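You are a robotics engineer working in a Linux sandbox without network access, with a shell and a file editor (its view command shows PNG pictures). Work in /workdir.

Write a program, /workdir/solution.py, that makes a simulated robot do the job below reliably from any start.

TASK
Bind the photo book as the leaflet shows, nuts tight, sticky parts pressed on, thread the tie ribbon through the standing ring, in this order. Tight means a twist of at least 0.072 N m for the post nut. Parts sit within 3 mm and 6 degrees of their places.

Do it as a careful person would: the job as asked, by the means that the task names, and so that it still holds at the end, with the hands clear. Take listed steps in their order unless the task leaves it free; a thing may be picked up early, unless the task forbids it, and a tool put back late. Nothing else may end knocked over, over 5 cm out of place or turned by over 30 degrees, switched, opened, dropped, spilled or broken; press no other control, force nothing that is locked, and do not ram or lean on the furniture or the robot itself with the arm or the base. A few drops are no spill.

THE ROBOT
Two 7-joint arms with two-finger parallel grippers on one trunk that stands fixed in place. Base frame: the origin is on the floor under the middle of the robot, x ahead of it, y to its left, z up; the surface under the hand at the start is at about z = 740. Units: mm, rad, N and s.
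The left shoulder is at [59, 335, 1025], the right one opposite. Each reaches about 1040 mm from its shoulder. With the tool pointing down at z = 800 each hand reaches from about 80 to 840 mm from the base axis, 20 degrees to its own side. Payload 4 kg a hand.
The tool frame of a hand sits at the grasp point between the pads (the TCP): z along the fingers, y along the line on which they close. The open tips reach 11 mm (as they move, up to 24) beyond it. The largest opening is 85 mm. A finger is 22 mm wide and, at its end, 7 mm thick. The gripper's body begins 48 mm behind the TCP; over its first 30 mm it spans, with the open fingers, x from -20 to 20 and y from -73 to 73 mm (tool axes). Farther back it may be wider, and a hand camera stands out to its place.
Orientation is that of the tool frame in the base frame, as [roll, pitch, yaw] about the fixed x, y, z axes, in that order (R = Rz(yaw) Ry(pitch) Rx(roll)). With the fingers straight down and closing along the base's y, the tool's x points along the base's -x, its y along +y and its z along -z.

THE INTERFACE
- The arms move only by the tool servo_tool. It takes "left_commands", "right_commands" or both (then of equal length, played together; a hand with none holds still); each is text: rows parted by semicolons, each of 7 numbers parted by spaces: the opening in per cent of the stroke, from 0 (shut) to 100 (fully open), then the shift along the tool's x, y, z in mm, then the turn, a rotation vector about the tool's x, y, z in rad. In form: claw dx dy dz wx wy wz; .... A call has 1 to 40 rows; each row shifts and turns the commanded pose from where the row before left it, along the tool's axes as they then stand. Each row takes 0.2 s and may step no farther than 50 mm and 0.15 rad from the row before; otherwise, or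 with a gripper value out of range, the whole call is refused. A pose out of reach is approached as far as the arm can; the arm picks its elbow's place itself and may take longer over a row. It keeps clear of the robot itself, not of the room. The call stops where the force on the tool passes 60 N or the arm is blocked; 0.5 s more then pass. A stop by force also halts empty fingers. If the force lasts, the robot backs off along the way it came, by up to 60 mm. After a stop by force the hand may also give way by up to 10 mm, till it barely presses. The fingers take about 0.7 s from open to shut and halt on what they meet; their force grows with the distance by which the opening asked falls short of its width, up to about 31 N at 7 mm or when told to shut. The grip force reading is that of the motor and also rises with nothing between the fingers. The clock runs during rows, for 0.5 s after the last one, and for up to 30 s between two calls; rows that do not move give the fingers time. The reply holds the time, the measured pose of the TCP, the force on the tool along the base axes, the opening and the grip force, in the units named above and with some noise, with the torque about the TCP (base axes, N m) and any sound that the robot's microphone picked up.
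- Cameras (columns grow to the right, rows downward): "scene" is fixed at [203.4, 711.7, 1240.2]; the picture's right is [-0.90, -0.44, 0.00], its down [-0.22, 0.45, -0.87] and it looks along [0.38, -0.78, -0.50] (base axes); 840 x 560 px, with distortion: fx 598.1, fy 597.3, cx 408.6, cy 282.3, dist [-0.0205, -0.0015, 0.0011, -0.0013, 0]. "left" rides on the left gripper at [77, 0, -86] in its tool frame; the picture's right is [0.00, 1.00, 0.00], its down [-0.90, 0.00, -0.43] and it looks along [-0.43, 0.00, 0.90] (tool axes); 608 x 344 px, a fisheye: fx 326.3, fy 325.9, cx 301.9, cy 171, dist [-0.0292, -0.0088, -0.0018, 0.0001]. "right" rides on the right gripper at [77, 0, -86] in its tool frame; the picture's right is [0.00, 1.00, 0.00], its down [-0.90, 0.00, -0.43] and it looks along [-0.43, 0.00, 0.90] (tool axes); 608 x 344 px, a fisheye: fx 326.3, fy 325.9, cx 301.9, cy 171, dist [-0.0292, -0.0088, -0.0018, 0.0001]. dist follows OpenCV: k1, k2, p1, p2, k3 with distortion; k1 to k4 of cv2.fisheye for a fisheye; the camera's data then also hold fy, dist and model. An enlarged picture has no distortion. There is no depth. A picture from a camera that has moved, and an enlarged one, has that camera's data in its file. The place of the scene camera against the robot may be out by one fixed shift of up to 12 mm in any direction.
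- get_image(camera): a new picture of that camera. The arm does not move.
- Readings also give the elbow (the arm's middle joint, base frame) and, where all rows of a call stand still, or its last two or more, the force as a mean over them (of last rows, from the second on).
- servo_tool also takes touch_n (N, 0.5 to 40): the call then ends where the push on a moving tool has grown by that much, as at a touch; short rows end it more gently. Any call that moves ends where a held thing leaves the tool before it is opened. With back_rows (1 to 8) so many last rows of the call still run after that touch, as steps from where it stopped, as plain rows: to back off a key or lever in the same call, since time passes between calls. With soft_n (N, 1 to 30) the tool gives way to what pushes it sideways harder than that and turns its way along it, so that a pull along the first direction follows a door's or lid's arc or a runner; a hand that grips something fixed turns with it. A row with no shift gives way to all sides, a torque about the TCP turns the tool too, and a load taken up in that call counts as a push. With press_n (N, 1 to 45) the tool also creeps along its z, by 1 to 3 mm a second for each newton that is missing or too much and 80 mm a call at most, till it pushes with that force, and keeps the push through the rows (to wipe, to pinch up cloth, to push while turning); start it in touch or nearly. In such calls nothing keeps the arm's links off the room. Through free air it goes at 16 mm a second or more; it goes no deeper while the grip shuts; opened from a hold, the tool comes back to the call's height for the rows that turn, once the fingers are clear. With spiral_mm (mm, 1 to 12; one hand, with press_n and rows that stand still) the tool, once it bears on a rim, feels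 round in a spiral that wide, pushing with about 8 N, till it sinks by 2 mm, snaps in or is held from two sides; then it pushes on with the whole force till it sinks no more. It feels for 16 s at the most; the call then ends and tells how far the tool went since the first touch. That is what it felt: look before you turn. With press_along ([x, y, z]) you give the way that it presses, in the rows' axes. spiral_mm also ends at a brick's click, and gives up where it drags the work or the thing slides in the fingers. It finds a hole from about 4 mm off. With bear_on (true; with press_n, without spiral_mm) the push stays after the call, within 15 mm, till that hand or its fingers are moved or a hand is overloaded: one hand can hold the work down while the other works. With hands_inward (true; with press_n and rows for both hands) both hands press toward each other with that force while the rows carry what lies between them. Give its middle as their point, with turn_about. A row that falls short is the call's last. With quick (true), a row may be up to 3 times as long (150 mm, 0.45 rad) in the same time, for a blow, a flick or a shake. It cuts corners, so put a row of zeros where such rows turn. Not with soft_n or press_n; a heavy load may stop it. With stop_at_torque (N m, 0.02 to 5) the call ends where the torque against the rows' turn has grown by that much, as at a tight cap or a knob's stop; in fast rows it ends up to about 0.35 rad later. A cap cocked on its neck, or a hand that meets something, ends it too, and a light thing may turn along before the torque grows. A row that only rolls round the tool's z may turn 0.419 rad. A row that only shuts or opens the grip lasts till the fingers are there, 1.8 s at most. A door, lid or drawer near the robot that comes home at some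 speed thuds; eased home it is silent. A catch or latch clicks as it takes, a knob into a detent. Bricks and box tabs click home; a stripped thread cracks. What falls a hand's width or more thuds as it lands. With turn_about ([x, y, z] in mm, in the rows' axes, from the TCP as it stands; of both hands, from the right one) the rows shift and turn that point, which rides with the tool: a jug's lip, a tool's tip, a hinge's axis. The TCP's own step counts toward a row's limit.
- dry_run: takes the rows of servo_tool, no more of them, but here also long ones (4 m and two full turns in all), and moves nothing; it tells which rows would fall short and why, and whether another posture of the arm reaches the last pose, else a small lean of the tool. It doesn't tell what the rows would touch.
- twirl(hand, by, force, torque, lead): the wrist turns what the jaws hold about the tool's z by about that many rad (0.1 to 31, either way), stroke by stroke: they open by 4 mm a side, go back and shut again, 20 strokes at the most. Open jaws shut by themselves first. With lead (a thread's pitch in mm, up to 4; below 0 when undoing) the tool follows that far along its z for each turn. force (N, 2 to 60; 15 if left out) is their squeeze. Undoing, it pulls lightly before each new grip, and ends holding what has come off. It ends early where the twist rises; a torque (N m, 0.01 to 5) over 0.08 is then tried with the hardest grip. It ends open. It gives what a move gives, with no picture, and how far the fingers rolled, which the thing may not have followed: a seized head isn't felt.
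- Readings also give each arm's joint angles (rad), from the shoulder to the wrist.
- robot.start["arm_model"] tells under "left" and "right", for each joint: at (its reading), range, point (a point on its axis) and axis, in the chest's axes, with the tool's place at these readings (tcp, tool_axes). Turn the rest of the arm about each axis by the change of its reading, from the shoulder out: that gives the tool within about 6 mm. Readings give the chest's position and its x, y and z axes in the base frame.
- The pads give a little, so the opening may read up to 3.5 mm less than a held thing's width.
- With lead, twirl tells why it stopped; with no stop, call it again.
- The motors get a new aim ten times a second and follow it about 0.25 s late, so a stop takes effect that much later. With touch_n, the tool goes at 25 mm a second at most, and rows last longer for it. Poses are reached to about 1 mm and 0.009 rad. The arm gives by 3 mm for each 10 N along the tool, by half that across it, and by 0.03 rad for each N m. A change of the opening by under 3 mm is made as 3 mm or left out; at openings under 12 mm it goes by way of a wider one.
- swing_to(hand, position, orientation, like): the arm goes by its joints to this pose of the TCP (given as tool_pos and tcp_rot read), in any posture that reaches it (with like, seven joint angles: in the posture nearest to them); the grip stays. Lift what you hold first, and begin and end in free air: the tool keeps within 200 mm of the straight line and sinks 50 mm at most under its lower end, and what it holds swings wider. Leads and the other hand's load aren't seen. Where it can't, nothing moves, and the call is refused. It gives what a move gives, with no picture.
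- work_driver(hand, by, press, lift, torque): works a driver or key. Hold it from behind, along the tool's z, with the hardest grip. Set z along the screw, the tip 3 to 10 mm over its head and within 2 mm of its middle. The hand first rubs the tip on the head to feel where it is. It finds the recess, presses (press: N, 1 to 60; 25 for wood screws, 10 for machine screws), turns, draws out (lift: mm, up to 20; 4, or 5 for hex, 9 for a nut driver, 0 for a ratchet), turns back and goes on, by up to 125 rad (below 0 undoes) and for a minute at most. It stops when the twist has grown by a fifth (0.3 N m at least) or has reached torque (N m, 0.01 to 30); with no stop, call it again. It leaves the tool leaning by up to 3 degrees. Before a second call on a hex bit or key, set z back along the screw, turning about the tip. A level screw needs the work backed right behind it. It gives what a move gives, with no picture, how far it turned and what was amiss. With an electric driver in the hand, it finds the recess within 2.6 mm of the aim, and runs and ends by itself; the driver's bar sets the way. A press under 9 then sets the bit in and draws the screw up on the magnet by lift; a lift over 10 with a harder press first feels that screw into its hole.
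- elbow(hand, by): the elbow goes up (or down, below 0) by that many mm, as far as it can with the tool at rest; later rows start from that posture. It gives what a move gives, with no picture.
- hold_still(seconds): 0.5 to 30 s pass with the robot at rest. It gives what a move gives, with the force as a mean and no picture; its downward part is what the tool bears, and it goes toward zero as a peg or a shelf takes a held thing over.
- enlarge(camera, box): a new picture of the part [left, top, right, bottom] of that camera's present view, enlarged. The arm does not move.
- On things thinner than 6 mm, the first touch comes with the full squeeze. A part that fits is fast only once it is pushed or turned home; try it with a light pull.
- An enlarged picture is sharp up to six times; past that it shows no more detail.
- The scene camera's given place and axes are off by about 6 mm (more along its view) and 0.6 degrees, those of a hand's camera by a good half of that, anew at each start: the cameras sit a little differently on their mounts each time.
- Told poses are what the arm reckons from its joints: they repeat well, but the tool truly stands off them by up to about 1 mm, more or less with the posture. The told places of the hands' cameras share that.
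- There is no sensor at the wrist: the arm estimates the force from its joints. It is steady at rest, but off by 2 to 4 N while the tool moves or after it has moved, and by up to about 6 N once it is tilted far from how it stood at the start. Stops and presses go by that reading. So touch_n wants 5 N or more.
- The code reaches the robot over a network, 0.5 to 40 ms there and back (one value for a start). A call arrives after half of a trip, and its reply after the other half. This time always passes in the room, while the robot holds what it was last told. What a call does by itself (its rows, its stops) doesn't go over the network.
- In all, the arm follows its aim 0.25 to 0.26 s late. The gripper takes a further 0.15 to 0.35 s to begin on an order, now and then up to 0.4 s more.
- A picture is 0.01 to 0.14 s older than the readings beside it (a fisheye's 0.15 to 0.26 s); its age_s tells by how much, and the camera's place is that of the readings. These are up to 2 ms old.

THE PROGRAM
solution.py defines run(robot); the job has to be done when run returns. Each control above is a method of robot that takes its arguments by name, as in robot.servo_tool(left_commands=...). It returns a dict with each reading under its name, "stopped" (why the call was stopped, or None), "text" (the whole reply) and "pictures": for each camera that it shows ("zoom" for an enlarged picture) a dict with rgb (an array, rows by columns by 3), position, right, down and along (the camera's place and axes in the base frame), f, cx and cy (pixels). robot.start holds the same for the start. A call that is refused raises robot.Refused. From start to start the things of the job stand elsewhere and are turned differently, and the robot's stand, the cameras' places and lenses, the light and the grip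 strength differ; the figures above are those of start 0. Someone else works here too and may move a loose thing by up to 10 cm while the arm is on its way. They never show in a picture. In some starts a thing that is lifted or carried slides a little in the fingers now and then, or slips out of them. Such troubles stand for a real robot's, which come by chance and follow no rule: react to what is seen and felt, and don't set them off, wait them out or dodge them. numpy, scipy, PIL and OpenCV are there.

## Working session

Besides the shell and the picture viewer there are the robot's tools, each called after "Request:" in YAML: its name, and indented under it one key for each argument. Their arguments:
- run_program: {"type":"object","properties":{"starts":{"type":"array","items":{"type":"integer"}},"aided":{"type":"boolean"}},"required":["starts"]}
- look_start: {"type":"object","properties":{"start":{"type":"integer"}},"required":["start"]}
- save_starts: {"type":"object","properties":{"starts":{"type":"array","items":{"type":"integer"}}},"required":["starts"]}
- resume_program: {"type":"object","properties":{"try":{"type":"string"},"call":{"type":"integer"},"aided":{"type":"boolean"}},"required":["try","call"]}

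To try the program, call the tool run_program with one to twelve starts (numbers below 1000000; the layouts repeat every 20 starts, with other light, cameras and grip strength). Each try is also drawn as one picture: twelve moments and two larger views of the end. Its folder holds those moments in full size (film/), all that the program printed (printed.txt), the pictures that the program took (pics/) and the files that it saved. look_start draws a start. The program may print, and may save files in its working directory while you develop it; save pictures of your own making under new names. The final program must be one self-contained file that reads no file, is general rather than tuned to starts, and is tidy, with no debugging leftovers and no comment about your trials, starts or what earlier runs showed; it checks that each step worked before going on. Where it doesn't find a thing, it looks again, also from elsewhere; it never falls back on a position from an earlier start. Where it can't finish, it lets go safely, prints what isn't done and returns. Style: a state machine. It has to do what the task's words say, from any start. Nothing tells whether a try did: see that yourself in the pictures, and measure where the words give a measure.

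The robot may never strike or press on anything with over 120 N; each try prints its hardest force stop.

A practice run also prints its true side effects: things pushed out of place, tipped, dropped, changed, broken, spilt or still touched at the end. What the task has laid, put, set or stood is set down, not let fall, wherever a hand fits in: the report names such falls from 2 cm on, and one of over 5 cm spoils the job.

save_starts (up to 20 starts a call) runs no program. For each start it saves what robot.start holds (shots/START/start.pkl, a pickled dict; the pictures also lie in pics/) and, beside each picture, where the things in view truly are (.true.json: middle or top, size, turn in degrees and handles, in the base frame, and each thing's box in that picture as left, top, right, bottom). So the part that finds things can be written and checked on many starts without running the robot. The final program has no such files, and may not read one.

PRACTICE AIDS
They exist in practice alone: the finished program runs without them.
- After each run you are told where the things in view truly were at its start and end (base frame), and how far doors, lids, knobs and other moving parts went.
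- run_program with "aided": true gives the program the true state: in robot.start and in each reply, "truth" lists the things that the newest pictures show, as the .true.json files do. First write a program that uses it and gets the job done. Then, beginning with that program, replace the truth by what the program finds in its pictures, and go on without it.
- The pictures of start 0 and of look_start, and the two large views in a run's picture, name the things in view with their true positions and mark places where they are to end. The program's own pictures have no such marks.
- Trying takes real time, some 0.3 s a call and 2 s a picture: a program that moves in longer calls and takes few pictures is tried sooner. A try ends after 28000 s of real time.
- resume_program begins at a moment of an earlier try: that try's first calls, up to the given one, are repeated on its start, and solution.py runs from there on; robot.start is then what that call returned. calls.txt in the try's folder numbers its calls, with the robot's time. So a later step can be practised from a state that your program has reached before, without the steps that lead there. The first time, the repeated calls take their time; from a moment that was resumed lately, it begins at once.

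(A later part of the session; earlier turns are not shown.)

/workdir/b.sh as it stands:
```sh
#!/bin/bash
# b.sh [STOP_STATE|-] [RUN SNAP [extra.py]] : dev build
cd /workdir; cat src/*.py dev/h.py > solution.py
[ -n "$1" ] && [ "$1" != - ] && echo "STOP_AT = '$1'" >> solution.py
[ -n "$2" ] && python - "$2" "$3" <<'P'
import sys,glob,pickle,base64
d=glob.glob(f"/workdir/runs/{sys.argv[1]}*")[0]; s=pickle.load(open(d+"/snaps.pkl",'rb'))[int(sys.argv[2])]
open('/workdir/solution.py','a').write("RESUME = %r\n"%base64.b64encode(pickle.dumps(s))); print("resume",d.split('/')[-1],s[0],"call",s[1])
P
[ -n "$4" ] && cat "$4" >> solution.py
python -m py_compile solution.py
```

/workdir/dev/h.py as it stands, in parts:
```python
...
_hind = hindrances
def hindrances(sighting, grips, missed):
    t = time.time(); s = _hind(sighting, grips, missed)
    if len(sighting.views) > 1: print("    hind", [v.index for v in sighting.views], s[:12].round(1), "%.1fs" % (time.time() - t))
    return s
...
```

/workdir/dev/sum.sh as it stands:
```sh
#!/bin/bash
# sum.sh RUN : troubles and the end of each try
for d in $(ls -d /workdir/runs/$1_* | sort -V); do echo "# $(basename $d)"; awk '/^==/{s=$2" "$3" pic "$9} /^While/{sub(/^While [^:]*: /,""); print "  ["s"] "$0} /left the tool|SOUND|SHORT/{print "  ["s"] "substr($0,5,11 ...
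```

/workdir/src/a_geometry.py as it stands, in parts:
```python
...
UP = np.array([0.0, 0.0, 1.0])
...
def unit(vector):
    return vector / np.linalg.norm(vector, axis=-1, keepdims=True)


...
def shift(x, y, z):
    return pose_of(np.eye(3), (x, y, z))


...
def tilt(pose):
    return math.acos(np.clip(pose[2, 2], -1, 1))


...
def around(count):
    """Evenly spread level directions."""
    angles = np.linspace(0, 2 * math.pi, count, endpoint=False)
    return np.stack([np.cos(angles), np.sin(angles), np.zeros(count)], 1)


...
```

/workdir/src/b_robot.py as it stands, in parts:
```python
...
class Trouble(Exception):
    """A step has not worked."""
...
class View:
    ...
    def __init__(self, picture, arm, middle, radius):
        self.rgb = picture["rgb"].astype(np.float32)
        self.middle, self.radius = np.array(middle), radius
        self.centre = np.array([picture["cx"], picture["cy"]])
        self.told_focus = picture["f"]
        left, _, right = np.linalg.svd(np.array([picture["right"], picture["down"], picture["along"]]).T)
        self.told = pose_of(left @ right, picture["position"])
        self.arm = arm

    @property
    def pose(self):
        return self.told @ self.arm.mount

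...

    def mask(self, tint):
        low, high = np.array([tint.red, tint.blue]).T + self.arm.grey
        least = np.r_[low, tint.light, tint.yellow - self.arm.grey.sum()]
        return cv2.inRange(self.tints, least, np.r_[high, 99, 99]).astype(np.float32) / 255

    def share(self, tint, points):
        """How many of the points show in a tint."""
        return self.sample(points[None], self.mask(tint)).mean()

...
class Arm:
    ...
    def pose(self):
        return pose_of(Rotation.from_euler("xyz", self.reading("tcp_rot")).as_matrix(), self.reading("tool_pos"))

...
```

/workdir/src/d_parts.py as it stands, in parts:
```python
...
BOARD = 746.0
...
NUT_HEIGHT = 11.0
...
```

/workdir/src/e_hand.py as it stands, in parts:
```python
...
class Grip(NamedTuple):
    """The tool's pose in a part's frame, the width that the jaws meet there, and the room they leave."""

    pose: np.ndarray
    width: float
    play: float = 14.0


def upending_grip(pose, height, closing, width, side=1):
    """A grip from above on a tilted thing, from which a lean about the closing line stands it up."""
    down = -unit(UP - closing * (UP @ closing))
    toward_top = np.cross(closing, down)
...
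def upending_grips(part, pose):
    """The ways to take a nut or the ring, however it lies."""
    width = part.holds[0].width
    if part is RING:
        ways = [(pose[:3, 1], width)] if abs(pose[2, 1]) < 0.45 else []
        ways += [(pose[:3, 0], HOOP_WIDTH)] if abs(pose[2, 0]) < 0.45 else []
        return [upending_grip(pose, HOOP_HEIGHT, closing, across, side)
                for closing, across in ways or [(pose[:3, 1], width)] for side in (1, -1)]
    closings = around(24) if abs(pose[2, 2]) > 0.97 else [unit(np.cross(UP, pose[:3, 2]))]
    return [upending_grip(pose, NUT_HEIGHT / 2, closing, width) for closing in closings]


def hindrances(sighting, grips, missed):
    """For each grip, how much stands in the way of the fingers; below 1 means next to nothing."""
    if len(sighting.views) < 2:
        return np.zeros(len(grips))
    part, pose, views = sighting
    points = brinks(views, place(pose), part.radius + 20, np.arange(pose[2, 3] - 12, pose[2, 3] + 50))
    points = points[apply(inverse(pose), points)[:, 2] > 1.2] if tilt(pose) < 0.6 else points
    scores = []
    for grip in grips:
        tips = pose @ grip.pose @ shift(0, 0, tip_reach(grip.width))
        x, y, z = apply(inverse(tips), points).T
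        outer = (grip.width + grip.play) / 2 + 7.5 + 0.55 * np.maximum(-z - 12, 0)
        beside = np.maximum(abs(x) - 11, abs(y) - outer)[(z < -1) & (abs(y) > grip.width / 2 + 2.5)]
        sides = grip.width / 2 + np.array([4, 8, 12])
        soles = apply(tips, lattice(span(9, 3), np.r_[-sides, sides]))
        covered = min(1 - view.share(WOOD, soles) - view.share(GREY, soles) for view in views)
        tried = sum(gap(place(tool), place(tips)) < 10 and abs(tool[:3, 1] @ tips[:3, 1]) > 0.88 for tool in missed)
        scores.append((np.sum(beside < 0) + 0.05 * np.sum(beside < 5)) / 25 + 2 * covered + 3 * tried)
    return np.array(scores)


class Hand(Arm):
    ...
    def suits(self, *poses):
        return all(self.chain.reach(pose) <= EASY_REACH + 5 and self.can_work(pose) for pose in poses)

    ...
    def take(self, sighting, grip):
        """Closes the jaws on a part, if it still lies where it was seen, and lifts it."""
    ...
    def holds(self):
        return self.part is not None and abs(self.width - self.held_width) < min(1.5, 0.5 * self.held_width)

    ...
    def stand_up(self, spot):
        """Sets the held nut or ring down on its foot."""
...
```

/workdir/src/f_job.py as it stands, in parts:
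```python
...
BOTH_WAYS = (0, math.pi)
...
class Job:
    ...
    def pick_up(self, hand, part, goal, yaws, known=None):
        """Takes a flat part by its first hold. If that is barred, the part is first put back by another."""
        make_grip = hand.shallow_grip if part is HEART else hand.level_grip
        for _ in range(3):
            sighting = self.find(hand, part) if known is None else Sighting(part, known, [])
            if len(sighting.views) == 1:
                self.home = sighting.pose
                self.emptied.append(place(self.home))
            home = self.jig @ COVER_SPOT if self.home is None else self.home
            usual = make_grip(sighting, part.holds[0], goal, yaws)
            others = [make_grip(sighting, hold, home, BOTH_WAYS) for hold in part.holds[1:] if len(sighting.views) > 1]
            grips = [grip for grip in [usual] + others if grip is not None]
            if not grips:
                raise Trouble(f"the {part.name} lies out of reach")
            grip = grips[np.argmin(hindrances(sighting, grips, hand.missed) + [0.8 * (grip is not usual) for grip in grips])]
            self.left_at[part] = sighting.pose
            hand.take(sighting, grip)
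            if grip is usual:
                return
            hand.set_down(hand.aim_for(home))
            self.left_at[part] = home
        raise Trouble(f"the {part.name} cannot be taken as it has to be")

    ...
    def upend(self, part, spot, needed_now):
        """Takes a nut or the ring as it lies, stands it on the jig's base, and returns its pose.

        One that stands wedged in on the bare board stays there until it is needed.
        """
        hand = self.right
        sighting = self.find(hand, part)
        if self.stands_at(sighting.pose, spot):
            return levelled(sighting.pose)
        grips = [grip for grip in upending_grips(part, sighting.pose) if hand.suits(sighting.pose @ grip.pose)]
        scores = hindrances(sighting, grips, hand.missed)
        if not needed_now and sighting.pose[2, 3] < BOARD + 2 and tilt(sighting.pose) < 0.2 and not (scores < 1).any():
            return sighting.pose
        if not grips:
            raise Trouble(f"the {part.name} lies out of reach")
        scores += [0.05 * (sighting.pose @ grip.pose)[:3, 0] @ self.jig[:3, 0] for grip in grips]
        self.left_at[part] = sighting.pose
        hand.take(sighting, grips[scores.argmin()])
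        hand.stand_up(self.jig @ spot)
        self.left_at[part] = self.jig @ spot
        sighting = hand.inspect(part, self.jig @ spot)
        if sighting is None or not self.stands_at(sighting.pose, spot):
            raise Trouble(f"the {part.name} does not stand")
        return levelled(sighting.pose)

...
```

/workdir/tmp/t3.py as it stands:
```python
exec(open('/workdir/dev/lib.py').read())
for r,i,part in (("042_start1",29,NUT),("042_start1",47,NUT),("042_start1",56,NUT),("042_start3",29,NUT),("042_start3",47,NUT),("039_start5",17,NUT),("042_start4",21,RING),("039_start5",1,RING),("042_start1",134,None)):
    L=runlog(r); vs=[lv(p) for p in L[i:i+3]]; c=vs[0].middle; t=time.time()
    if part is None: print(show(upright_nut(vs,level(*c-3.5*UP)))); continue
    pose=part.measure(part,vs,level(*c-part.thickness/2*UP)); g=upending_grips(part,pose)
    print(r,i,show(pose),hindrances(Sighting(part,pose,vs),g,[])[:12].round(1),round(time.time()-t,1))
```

```bash
cd /workdir; python - <<'P'
def sub(s,a,b,n=1):
    assert s.count(a)>=1,a
    return s.replace(a,b)
def cut(s,a,b,new):
    i=s.index(a); j=s.index(b,i); return s[:i]+new+s[j:]
s=open('src/e_hand.py').read()
s=sub(s,'''    """The tool's pose in a part's frame, the width that the jaws meet there, and the room they leave."""

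    pose: np.ndarray
    width: float
    play: float = 14.0
''','''    """The tool's pose in a part's frame, the width that the jaws meet there, and the room they leave.

    A grip with a drawback is used only where that spares as much hindrance.
    """

    pose: np.ndarray
    width: float
    play: float = 14.0
    drawback: float = 0.0
''')
s=cut(s,"    closings = around(24) if","def hindrances",'''    if abs(pose[2, 2]) < 0.97:
        return [upending_grip(pose, NUT_HEIGHT / 2, unit(np.cross(UP, pose[:3, 2])), width)]
    grips = [upending_grip(pose, NUT_HEIGHT / 2, closing, width) for closing in around(24)]
    return [Grip(grip.pose @ shift(aside, 0, -higher), width, grip.play, 0.04 * abs(aside) + 0.1 * higher)
            for grip in grips for aside in (0, 5, -5) for higher in (0, 4)]


''')
s=sub(s,"+ 2 * covered + 3 * tried)","+ 2 * covered + 3 * tried + grip.drawback)")
open('src/e_hand.py','w').write(s)
s=open('src/f_job.py').read()
s=cut(s,"            others = [make_grip","            if not grips:",'''            others = [make_grip(sighting, hold, home, BOTH_WAYS) for hold in part.holds[1:] if len(sighting.views) > 1]
            grips = [usual] * (usual is not None) + [grip._replace(drawback=0.8) for grip in others if grip is not None]
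''')
s=sub(s,"grips[np.argmin(hindrances(sighting, grips, hand.missed) + [0.8 * (grip is not usual) for grip in grips])]","grips[hindrances(sighting, grips, hand.missed).argmin()]")
s=cut(s,"        grips = [grip for grip in upending_grips(part, sighting.pose) if","        hand.stand_up(",'''        grips = upending_grips(part, sighting.pose)
        scores = hindrances(sighting, grips, hand.missed)
        if not needed_now and sighting.pose[2, 3] < BOARD + 2 and tilt(sighting.pose) < 0.2 and scores.min() > 1:
            return sighting.pose
        scores += [0.05 * (sighting.pose @ grip.pose)[:3, 0] @ self.jig[:3, 0] for grip in grips]
        grip = next((grips[k] for k in scores.argsort() if hand.suits(sighting.pose @ grips[k].pose)), None)
        if grip is None:
            raise Trouble(f"the {part.name} lies out of reach")
        self.left_at[part] = sighting.pose
        hand.take(sighting, grip)
''')
open('src/f_job.py','w').write(s)
P
cat >> tmp/t3.py <<'P'
P
sed -i 's/hindrances(Sighting(part,pose,vs),g,\[\])\[:12\].round(1)/[(round(s,2),k) for s,k in sorted(zip(hindrances(Sighting(part,pose,vs),g,[]).tolist(),range(999)))[:4]]/' tmp/t3.py; python tmp/t3.py | cut -c1-150; sed -i 's/s\[:12\].round(1)/"best", s.argmin(), np.sort(s)[:6].round(1)/' dev/h.py; ./b.sh -
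```

```text
042_start1 29 [ 407.78 -290.66  745.98] rpy [-0.  0. -0.] [(0.0, 36), (0.0, 42), (0.0, 48), (0.0, 54)] 7.1
042_start1 47 [ 392.67 -432.31  745.89] rpy [ 0. -0. -0.] [(-0.0, 0), (-0.0, 6), (-0.0, 72), (-0.0, 78)] 5.9
042_start1 56 [ 452.53 -125.53  752.01] rpy [ 0. -0. -0.] [(-0.0, 30), (-0.0, 36), (-0.0, 42), (-0.0, 102)] 6.8
042_start3 29 [ 383.95 -285.39  741.12] rpy [ 0. -0. -0.] [(0.34, 0), (0.34, 72), (0.4, 13), (0.4, 25)] 5.9
042_start3 47 [ 417.89 -335.45  741.03] rpy [-0. -0.  0.] [(0.0, 36), (0.0, 108), (0.2, 40), (0.2, 110)] 6.1
039_start5 17 [ 466.81 -486.79  747.91] rpy [89.21 -2.37  7.85] [(0.13, 0)] 2.3
042_start4 21 [ 581.58 -342.61  745.89] rpy [-0.51  0.65 -8.81] [(1.39, 0), (1.39, 1), (1.88, 2), (1.88, 3)] 2.8
039_start5 1 [ 471.18 -305.23  752.14] rpy [34.04 -2.42  1.2 ] [(0.05, 0), (0.05, 1)] 2.8
[553.56  -0.16 820.55] rpy [ 0. -0. -0.]
```

```bash
cd /workdir; python - <<'P'
s=open('src/b_robot.py').read()
old=s[s.index("    def mask(self, tint):"):s.index("    def share(self")]
new='''    def mask(self, tint):
        if tint not in self.masks:
            low, high = np.array([tint.red, tint.blue]).T + self.arm.grey
            least = np.r_[low, tint.light, tint.yellow - self.arm.grey.sum()]
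            self.masks[tint] = cv2.inRange(self.tints, least, np.r_[high, 99, 99]).astype(np.float32) / 255
        return self.masks[tint]

'''
s=s.replace(old,new).replace("        self.arm = arm\n\n    @property\n    def pose(self):\n        return self.told","        self.arm, self.masks = arm, {}\n\n    @property\n    def pose(self):\n        return self.told")
open('src/b_robot.py','w').write(s)
P
python tmp/t3.py | cut -c1-150 | head -2; ./b.sh -; cp -r src src_bak_043
```

```text
042_start1 29 [ 407.78 -290.66  745.98] rpy [-0.  0. -0.] [(0.0, 36), (0.0, 42), (0.0, 48), (0.0, 54)] 3.2
042_start1 47 [ 392.67 -432.31  745.89] rpy [ 0. -0. -0.] [(-0.0, 0), (-0.0, 6), (-0.0, 72), (-0.0, 78)] 3.2
```

Request:
run_program:
  starts: [1,2,4,5,7,18]

```text
start 1: the program ran to its end; ended at 2739 s after 1407 calls; force stops 0; side effects: none; picture: runs/043_start1/film.png
truly, at the start (base frame, mm): green cover tag middle [436.0, -399.0, 755.0], turned -89.0 degrees; back cover middle [389.0, -205.0, 774.0], turned -174.0 degrees; blue photo page middle [470.0, 166.0, 756.0], turned -91.0 degrees; spacer strip middle [515.0, -214.0, 755.0], turned -89.0 degrees; yellow photo page middle [550.0, 298.0, 756.0], turned -88.0 degrees; spacer strip middle [516.0, -262.0, 755.0], turned -89.0 degrees; purple photo page middle [387.0, 164.0, 756.0], turned -87.0 degrees; spacer strip middle [517.0, -310.0, 755.0], turned -89.0 degrees; orange photo page middle [553.0, 168.0, 756.0], turned -90.0 degrees; spacer strip middle [518.0, -358.0, 755.0], turned -89.0 degrees; teal photo page middle [384.0, 294.0, 756.0], turned -88.0 degrees; spacer strip middle [519.0, -406.0, 755.0], turned -89.0 degrees; front cover middle [467.0, 296.0, 755.0],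 turned -89.0 degrees; white cover tag middle [349.0, -229.0, 755.0], turned -89.0 degrees; heart sticker middle [352.0, -306.0, 756.0], turned -89.0 degrees; standing ring middle [468.0, -274.0, 759.0], turned 125.0 degrees
truly, at the end (base frame, mm): green cover tag middle [536.0, -92.0, 789.0], turned -90.0 degrees; back cover middle [537.0, -45.0, 809.0], turned -90.0 degrees; blue photo page middle [537.0, -45.0, 795.0], turned -90.0 degrees; spacer strip middle [536.0, -1.0, 796.0], turned -90.0 degrees; yellow photo page middle [538.0, -45.0, 800.0], turned -89.0 degrees; spacer strip middle [537.0, -1.0, 801.0], turned -89.0 degrees; purple photo page middle [538.0, -45.0, 805.0], turned -89.0 degrees; spacer strip middle [536.0, -1.0, 806.0], turned -89.0 degrees; orange photo page middle [538.0, -45.0, 810.0], turned -89.0 degrees; spacer strip middle [537.0, -1.0, 811.0], turned -88.0 degrees; teal photo page middle [538.0, -45.0, 815.0], turned -88.0 degrees; spacer strip middle [537.0, -1.0, 816.0], turned -88.0 degrees; front cover middle [539.0, -45.0, 819.0], turned -88.0 degrees; white cover tag middle [540.0, -90.0, 822.0], turned -88.0 degrees; heart sticker middle [539.0, -33.0, 823.0], turned -88.0 degrees; standing ring middle [536.0, -79.0, 833.0], turned 91.0 degrees

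start 2: the program ran to its end; ended at 1231 s after 800 calls; force stops 0; side effects: none; picture: runs/043_start2/film.png
truly, at the start (base frame, mm): green cover tag middle [596.0, -372.0, 755.0], turned -91.0 degrees; back cover middle [599.0, -217.0, 773.0], turned -91.0 degrees; blue photo page middle [605.0, 140.0, 756.0], turned -94.0 degrees; spacer strip middle [683.0, -191.0, 755.0], turned -91.0 degrees; yellow photo page middle [692.0, 267.0, 756.0], turned -91.0 degrees; spacer strip middle [682.0, -239.0, 755.0], turned -91.0 degrees; purple photo page middle [522.0, 142.0, 756.0], turned -90.0 degrees; spacer strip middle [681.0, -287.0, 755.0], turned -91.0 degrees; orange photo page middle [688.0, 137.0, 756.0], turned -93.0 degrees; spacer strip middle [680.0, -335.0, 755.0], turned -91.0 degrees; teal photo page middle [526.0, 272.0, 756.0], turned -91.0 degrees; spacer strip middle [679.0, -383.0, 755.0], turned -91.0 degrees; front cover middle [609.0, 270.0, 755.0], turned -92.0 degrees; white cover tag middle [517.0, -199.0, 755.0], turned -91.0 degrees; heart sticker middle [516.0, -276.0, 756.0], turned -91.0 degrees; standing ring middle [537.0, -423.0, 753.0], turned -179.0 degrees
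truly, at the end (base frame, mm): green cover tag middle [687.0, -89.0, 790.0], turned -89.0 degrees; back cover middle [686.0, -45.0, 810.0], turned -90.0 degrees; blue photo page middle [687.0, -44.0, 796.0], turned -90.0 degrees; spacer strip middle [686.0, -1.0, 796.0], turned -90.0 degrees; yellow photo page middle [686.0, -45.0, 801.0], turned -89.0 degrees; spacer strip middle [686.0, -1.0, 801.0], turned -89.0 degrees; purple photo page middle [686.0, -45.0, 806.0], turned -89.0 degrees; spacer strip middle [685.0, -1.0, 806.0], turned -90.0 degrees; orange photo page middle [686.0, -45.0, 811.0], turned -90.0 degrees; spacer strip middle [685.0, 0.0, 811.0], turned -90.0 degrees; teal photo page middle [686.0, -45.0, 816.0], turned -89.0 degrees; spacer strip middle [686.0, 0.0, 816.0], turned -88.0 degrees; front cover middle [686.0, -45.0, 820.0], turned -89.0 degrees; white cover tag middle [517.0, -199.0, 755.0], turned -91.0 degrees; heart sticker middle [516.0, -276.0, 756.0], turned -91.0 degrees; standing ring middle [584.0, -87.0, 762.0], turned -1.0 degrees

start 4: the program ran to its end; ended at 2124 s after 1047 calls; force stops 0; side effects: none; picture: runs/043_start4/film.png
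truly, at the start (base frame, mm): green cover tag middle [492.0, -407.0, 755.0], turned -88.0 degrees; back cover middle [442.0, -248.0, 774.0], turned -63.0 degrees; blue photo page middle [488.0, 177.0, 756.0], turned -92.0 degrees; spacer strip middle [568.0, -221.0, 755.0], turned -88.0 degrees; yellow photo page middle [571.0, 308.0, 756.0], turned -89.0 degrees; spacer strip middle [570.0, -269.0, 755.0], turned -88.0 degrees; purple photo page middle [405.0, 177.0, 756.0], turned -88.0 degrees; spacer strip middle [572.0, -316.0, 755.0], turned -88.0 degrees; orange photo page middle [571.0, 178.0, 756.0], turned -91.0 degrees; spacer strip middle [574.0, -364.0, 755.0], turned -88.0 degrees; teal photo page middle [405.0, 307.0, 756.0], turned -89.0 degrees; spacer strip middle [576.0, -412.0, 755.0], turned -88.0 degrees; front cover middle [488.0, 307.0, 755.0], turned -90.0 degrees; white cover tag middle [403.0, -238.0, 755.0], turned -88.0 degrees; heart sticker middle [407.0, -315.0, 756.0], turned -88.0 degrees; standing ring middle [582.0, -343.0, 756.0], turned 171.0 degrees
truly, at the end (base frame, mm): green cover tag middle [585.0, -91.0, 789.0], turned -90.0 degrees; back cover middle [585.0, -45.0, 809.0], turned -90.0 degrees; blue photo page middle [585.0, -45.0, 795.0], turned -90.0 degrees; spacer strip middle [585.0, -1.0, 796.0], turned -90.0 degrees; yellow photo page middle [585.0, -46.0, 800.0], turned -90.0 degrees; spacer strip middle [584.0, -1.0, 801.0], turned -90.0 degrees; purple photo page middle [584.0, -46.0, 805.0], turned -90.0 degrees; spacer strip middle [585.0, -1.0, 806.0], turned -90.0 degrees; orange photo page middle [584.0, -45.0, 810.0], turned -91.0 degrees; spacer strip middle [583.0, -1.0, 811.0], turned -90.0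 degrees; teal photo page middle [584.0, -46.0, 815.0], turned -90.0 degrees; spacer strip middle [584.0, -1.0, 816.0], turned -90.0 degrees; front cover middle [584.0, -44.0, 819.0], turned -90.0 degrees; white cover tag middle [402.0, -238.0, 755.0], turned -88.0 degrees; heart sticker middle [407.0, -313.0, 756.0], turned -89.0 degrees; standing ring middle [582.0, -343.0, 756.0], turned 171.0 degrees

start 5: the program ran to its end; ended at 2777 s after 1422 calls; force stops 0; side effects: none; picture: runs/043_start5/film.png
truly, at the start (base frame, mm): green cover tag middle [552.0, -437.0, 755.0], turned -90.0 degrees; back cover middle [552.0, -282.0, 773.0], turned -90.0 degrees; blue photo page middle [540.0, 82.0, 756.0], turned -92.0 degrees; spacer strip middle [635.0, -254.0, 755.0], turned -90.0 degrees; yellow photo page middle [622.0, 213.0, 756.0], turned -89.0 degrees; spacer strip middle [635.0, -302.0, 755.0], turned -90.0 degrees; purple photo page middle [457.0, 82.0, 756.0], turned -88.0 degrees; spacer strip middle [635.0, -350.0, 755.0], turned -90.0 degrees; orange photo page middle [623.0, 83.0, 756.0], turned -91.0 degrees; spacer strip middle [635.0, -398.0, 755.0], turned -90.0 degrees; teal photo page middle [456.0, 212.0, 756.0], turned -89.0 degrees; spacer strip middle [635.0, -446.0, 755.0], turned -90.0 degrees; front cover middle [539.0, 212.0, 755.0], turned -90.0 degrees; white cover tag middle [469.0, -265.0, 755.0], turned -90.0 degrees; heart sticker middle [470.0, -342.0, 756.0], turned -90.0 degrees; standing ring middle [471.0, -311.0, 760.0], turned 2.0 degrees
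truly, at the end (base frame, mm): green cover tag middle [636.0, -141.0, 789.0], turned -90.0 degrees; back cover middle [636.0, -94.0, 809.0], turned -91.0 degrees; blue photo page middle [636.0, -94.0, 795.0], turned -91.0 degrees; spacer strip middle [637.0, -50.0, 796.0], turned -91.0 degrees; yellow photo page middle [636.0, -95.0, 800.0], turned -90.0 degrees; spacer strip middle [636.0, -50.0, 801.0], turned -90.0 degrees; purple photo page middle [636.0, -95.0, 805.0], turned -90.0 degrees; spacer strip middle [636.0, -50.0, 806.0], turned -89.0 degrees; orange photo page middle [636.0, -94.0, 810.0], turned -90.0 degrees; spacer strip middle [636.0, -50.0, 811.0], turned -90.0 degrees; teal photo page middle [636.0, -94.0, 815.0], turned -89.0 degrees; spacer strip middle [636.0, -50.0, 816.0], turned -90.0 degrees; front cover middle [636.0, -94.0, 819.0], turned -89.0 degrees; white cover tag middle [636.0, -139.0, 822.0], turned -91.0 degrees; heart sticker middle [636.0, -82.0, 823.0], turned -88.0 degrees; standing ring middle [634.0, -129.0, 833.0], turned -90.0 degrees

start 7: the program ran to its end; ended at 1177 s after 572 calls; force stops 0; side effects: none; picture: runs/043_start7/film.png
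truly, at the start (base frame, mm): green cover tag middle [497.0, -441.0, 755.0], turned -91.0 degrees; back cover middle [469.0, -268.0, 774.0], turned 102.0 degrees; blue photo page middle [509.0, 88.0, 756.0], turned -95.0 degrees; spacer strip middle [582.0, -259.0, 755.0], turned -83.0 degrees; yellow photo page middle [599.0, 214.0, 756.0], turned -92.0 degrees; spacer strip middle [581.0, -309.0, 755.0], turned -94.0 degrees; purple photo page middle [426.0, 93.0, 756.0], turned -91.0 degrees; spacer strip middle [581.0, -355.0, 755.0], turned -91.0 degrees; orange photo page middle [592.0, 84.0, 756.0], turned -94.0 degrees; spacer strip middle [580.0, -403.0, 755.0], turned -91.0 degrees; teal photo page middle [433.0, 222.0, 756.0], turned -92.0 degrees; spacer strip middle [580.0, -451.0, 755.0], turned -91.0 degrees; front cover middle [516.0, 218.0, 755.0], turned -93.0 degrees; white cover tag middle [416.0, -268.0, 755.0], turned -91.0 degrees; heart sticker middle [416.0, -345.0, 756.0], turned -91.0 degrees; standing ring middle [602.0, -277.0, 756.0], turned -175.0 degrees
truly, at the end (base frame, mm): green cover tag middle [586.0, -141.0, 789.0], turned -90.0 degrees; back cover middle [478.0, -61.0, 771.0], turned -91.0 degrees; blue photo page middle [509.0, 88.0, 756.0], turned -95.0 degrees; spacer strip middle [582.0, -258.0, 755.0], turned -85.0 degrees; yellow photo page middle [599.0, 214.0, 756.0], turned -92.0 degrees; spacer strip middle [581.0, -309.0, 755.0], turned -94.0 degrees; purple photo page middle [426.0, 93.0, 756.0], turned -91.0 degrees; spacer strip middle [581.0, -355.0, 755.0], turned -91.0 degrees; orange photo page middle [592.0, 84.0, 756.0], turned -94.0 degrees; spacer strip middle [580.0, -403.0, 755.0], turned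 -91.0 degrees; teal photo page middle [433.0, 222.0, 756.0], turned -92.0 degrees; spacer strip middle [580.0, -451.0, 755.0], turned -91.0 degrees; front cover middle [516.0, 218.0, 755.0], turned -93.0 degrees; white cover tag middle [416.0, -268.0, 755.0], turned -91.0 degrees; heart sticker middle [416.0, -345.0, 756.0], turned -91.0 degrees; standing ring middle [481.0, -137.0, 762.0], turned -180.0 degrees

start 18: the program ran to its end; ended at 1567 s after 910 calls; force stops 0; side effects: none; picture: runs/043_start18/film.png
truly, at the start (base frame, mm): green cover tag middle [552.0, -437.0, 755.0], turned -90.0 degrees; back cover middle [508.0, -254.0, 774.0], turned 6.0 degrees; blue photo page middle [570.0, 135.0, 756.0], turned -88.0 degrees; spacer strip middle [635.0, -254.0, 755.0], turned -90.0 degrees; yellow photo page middle [644.0, 270.0, 756.0], turned -85.0 degrees; spacer strip middle [635.0, -302.0, 755.0], turned -90.0 degrees; purple photo page middle [487.0, 130.0, 756.0], turned -84.0 degrees; spacer strip middle [635.0, -350.0, 755.0], turned -89.0 degrees; orange photo page middle [653.0, 140.0, 756.0], turned -87.0 degrees; spacer strip middle [635.0, -398.0, 755.0], turned -90.0 degrees; teal photo page middle [478.0, 259.0, 756.0], turned -85.0 degrees; spacer strip middle [635.0, -446.0, 755.0], turned -90.0 degrees; front cover middle [561.0, 265.0, 755.0], turned -86.0 degrees; white cover tag middle [469.0, -265.0, 755.0], turned -90.0 degrees; heart sticker middle [470.0, -342.0, 756.0], turned -90.0 degrees; standing ring middle [678.0, -346.0, 755.0], turned 2.0 degrees
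truly, at the end (base frame, mm): green cover tag middle [636.0, -159.0, 790.0], turned -90.0 degrees; back cover middle [483.0, -211.0, 774.0], turned -65.0 degrees; blue photo page middle [483.0, -212.0, 760.0], turned -66.0 degrees; spacer strip middle [465.0, -171.0, 759.0], turned -66.0 degrees; yellow photo page middle [483.0, -212.0, 765.0], turned -66.0 degrees; spacer strip middle [465.0, -171.0, 764.0], turned -66.0 degrees; purple photo page middle [483.0, -212.0, 770.0], turned -66.0 degrees; spacer strip middle [466.0, -171.0, 769.0], turned -66.0 degrees; orange photo page middle [484.0, -212.0, 775.0], turned -66.0 degrees; spacer strip middle [466.0, -171.0, 774.0], turned -66.0 degrees; teal photo page middle [484.0, -211.0, 780.0], turned -66.0 degrees; spacer strip middle [465.0, -171.0, 779.0], turned -66.0 degrees; front cover middle [483.0, -210.0, 784.0], turned -66.0 degrees; white cover tag middle [469.0, -265.0, 755.0], turned -90.0 degrees; heart sticker middle [470.0, -342.0, 756.0], turned -90.0 degrees; standing ring middle [534.0, -155.0, 762.0], turned 89.0 degrees
```

```bash
cd /workdir; dev/sum.sh 043
```

```text
# 043_start1
  [7 BACK_COVER pic 50] the back cover does not lie in its place.
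  [8 BACK_COVER pic 54] the back cover does not lie in its place.
  [29 RING pic 142] the right arm does not reach its goal.
  [30 RING pic 144] the right arm does not reach its goal.
  [31 RING pic 158] the right arm does not reach its goal.
  [32 RING pic 172] the right arm does not reach its goal.
  [33 RING pic 186] the right arm does not reach its goal.
  END GIVEN_UP (last 33 RING pic 186)
# 043_start2
  [7 BACK_COVER pic 50] the back cover does not lie in its place.
  [9 PRESS_COVER pic 56] the press has not built up.
  [10 PRESS_COVER pic 56] the press has not built up.
  [24 SET_NUT pic 104] SHORT play/go/move/carry left hand out of reach, approached as far as the arm can: row 8 (row 8: joint 4 at it
  [24 SET_NUT pic 104] the left arm does not reach its goal.
  [24 SET_NUT pic 104] SHORT play/go/let_go/recover left hand out of reach, approached as far as the arm can: row 4 (row 4: joint 4 a
  [25 SET_NUT pic 105] the left arm finds no place to look from.
  [26 SET_NUT pic 105] the left arm finds no place to look from.
  [27 SET_NUT pic 105] the left arm finds no place to look from.
  [28 SET_NUT pic 105] the left arm finds no place to look from.
  END GIVEN_UP (last 28 SET_NUT pic 105)
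# 043_start4
  [7 BACK_COVER pic 46] the back cover does not go between the guides.
  [8 BACK_COVER pic 49] the right arm does not reach its goal.
  [27 HEART pic 127] the heart has shifted in the fingers.
  [28 HEART pic 131] the heart has shifted in the fingers.
  [29 HEART pic 138] the heart has shifted in the fingers.
  [30 HEART pic 145] the heart has shifted in the fingers.
  [31 HEART pic 152] the heart has shifted in the fingers.
  END GIVEN_UP (last 31 HEART pic 152)
# 043_start5
  [3 PARK_RING pic 20] STOP play/go/move/set_down stopped in row 5 (right hand): the held thing left the tool; the commanded pose is 
  [3 PARK_RING pic 20] the right arm was stopped on its way.
  [26 HEART pic 120] the heart has shifted in the fingers.
  [27 HEART pic 124] the heart has shifted in the fingers.
  [29 WHITE_TAG pic 140] STOP play/go/move/take stopped in row 6 (right hand): the held thing left the tool; the commanded pose is now 
  [29 WHITE_TAG pic 140] the right arm was stopped on its way.
  [31 RING pic 151] the right arm does not reach its goal.
  [32 RING pic 153] the right arm does not reach its goal.
  [33 RING pic 167] STOP play/go/move/take stopped in row 6 (right hand): the held thing left the tool; the commanded pose is now 
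  [33 RING pic 167] the right arm was stopped on its way.
  [34 RING pic 180] the right arm does not reach its goal.
  [35 RING pic 185] the right arm does not reach its goal.
  END GIVEN_UP (last 35 RING pic 185)
# 043_start7
  [7 BACK_COVER pic 50] the back cover does not go between the guides.
  [8 BACK_COVER pic 53] the back cover does not go between the guides.
  [9 BACK_COVER pic 65] the back cover does not go between the guides.
  [10 BACK_COVER pic 77] the back cover does not go between the guides.
  [11 BACK_COVER pic 84] the back cover does not go between the guides.
  END GIVEN_UP (last 11 BACK_COVER pic 84)
# 043_start18
  [21 SET_NUT pic 102] the posts do not show.
  [21 SET_NUT pic 102] the right arm does not reach its goal.
  [22 SET_NUT pic 105] the right arm does not reach its goal.
  [23 SET_NUT pic 105] the right arm does not reach its goal.
  [24 SET_NUT pic 122] the right arm does not reach its goal.
  [25 SET_NUT pic 129] the right arm does not reach its goal.
  END GIVEN_UP (last 25 SET_NUT pic 129)
```

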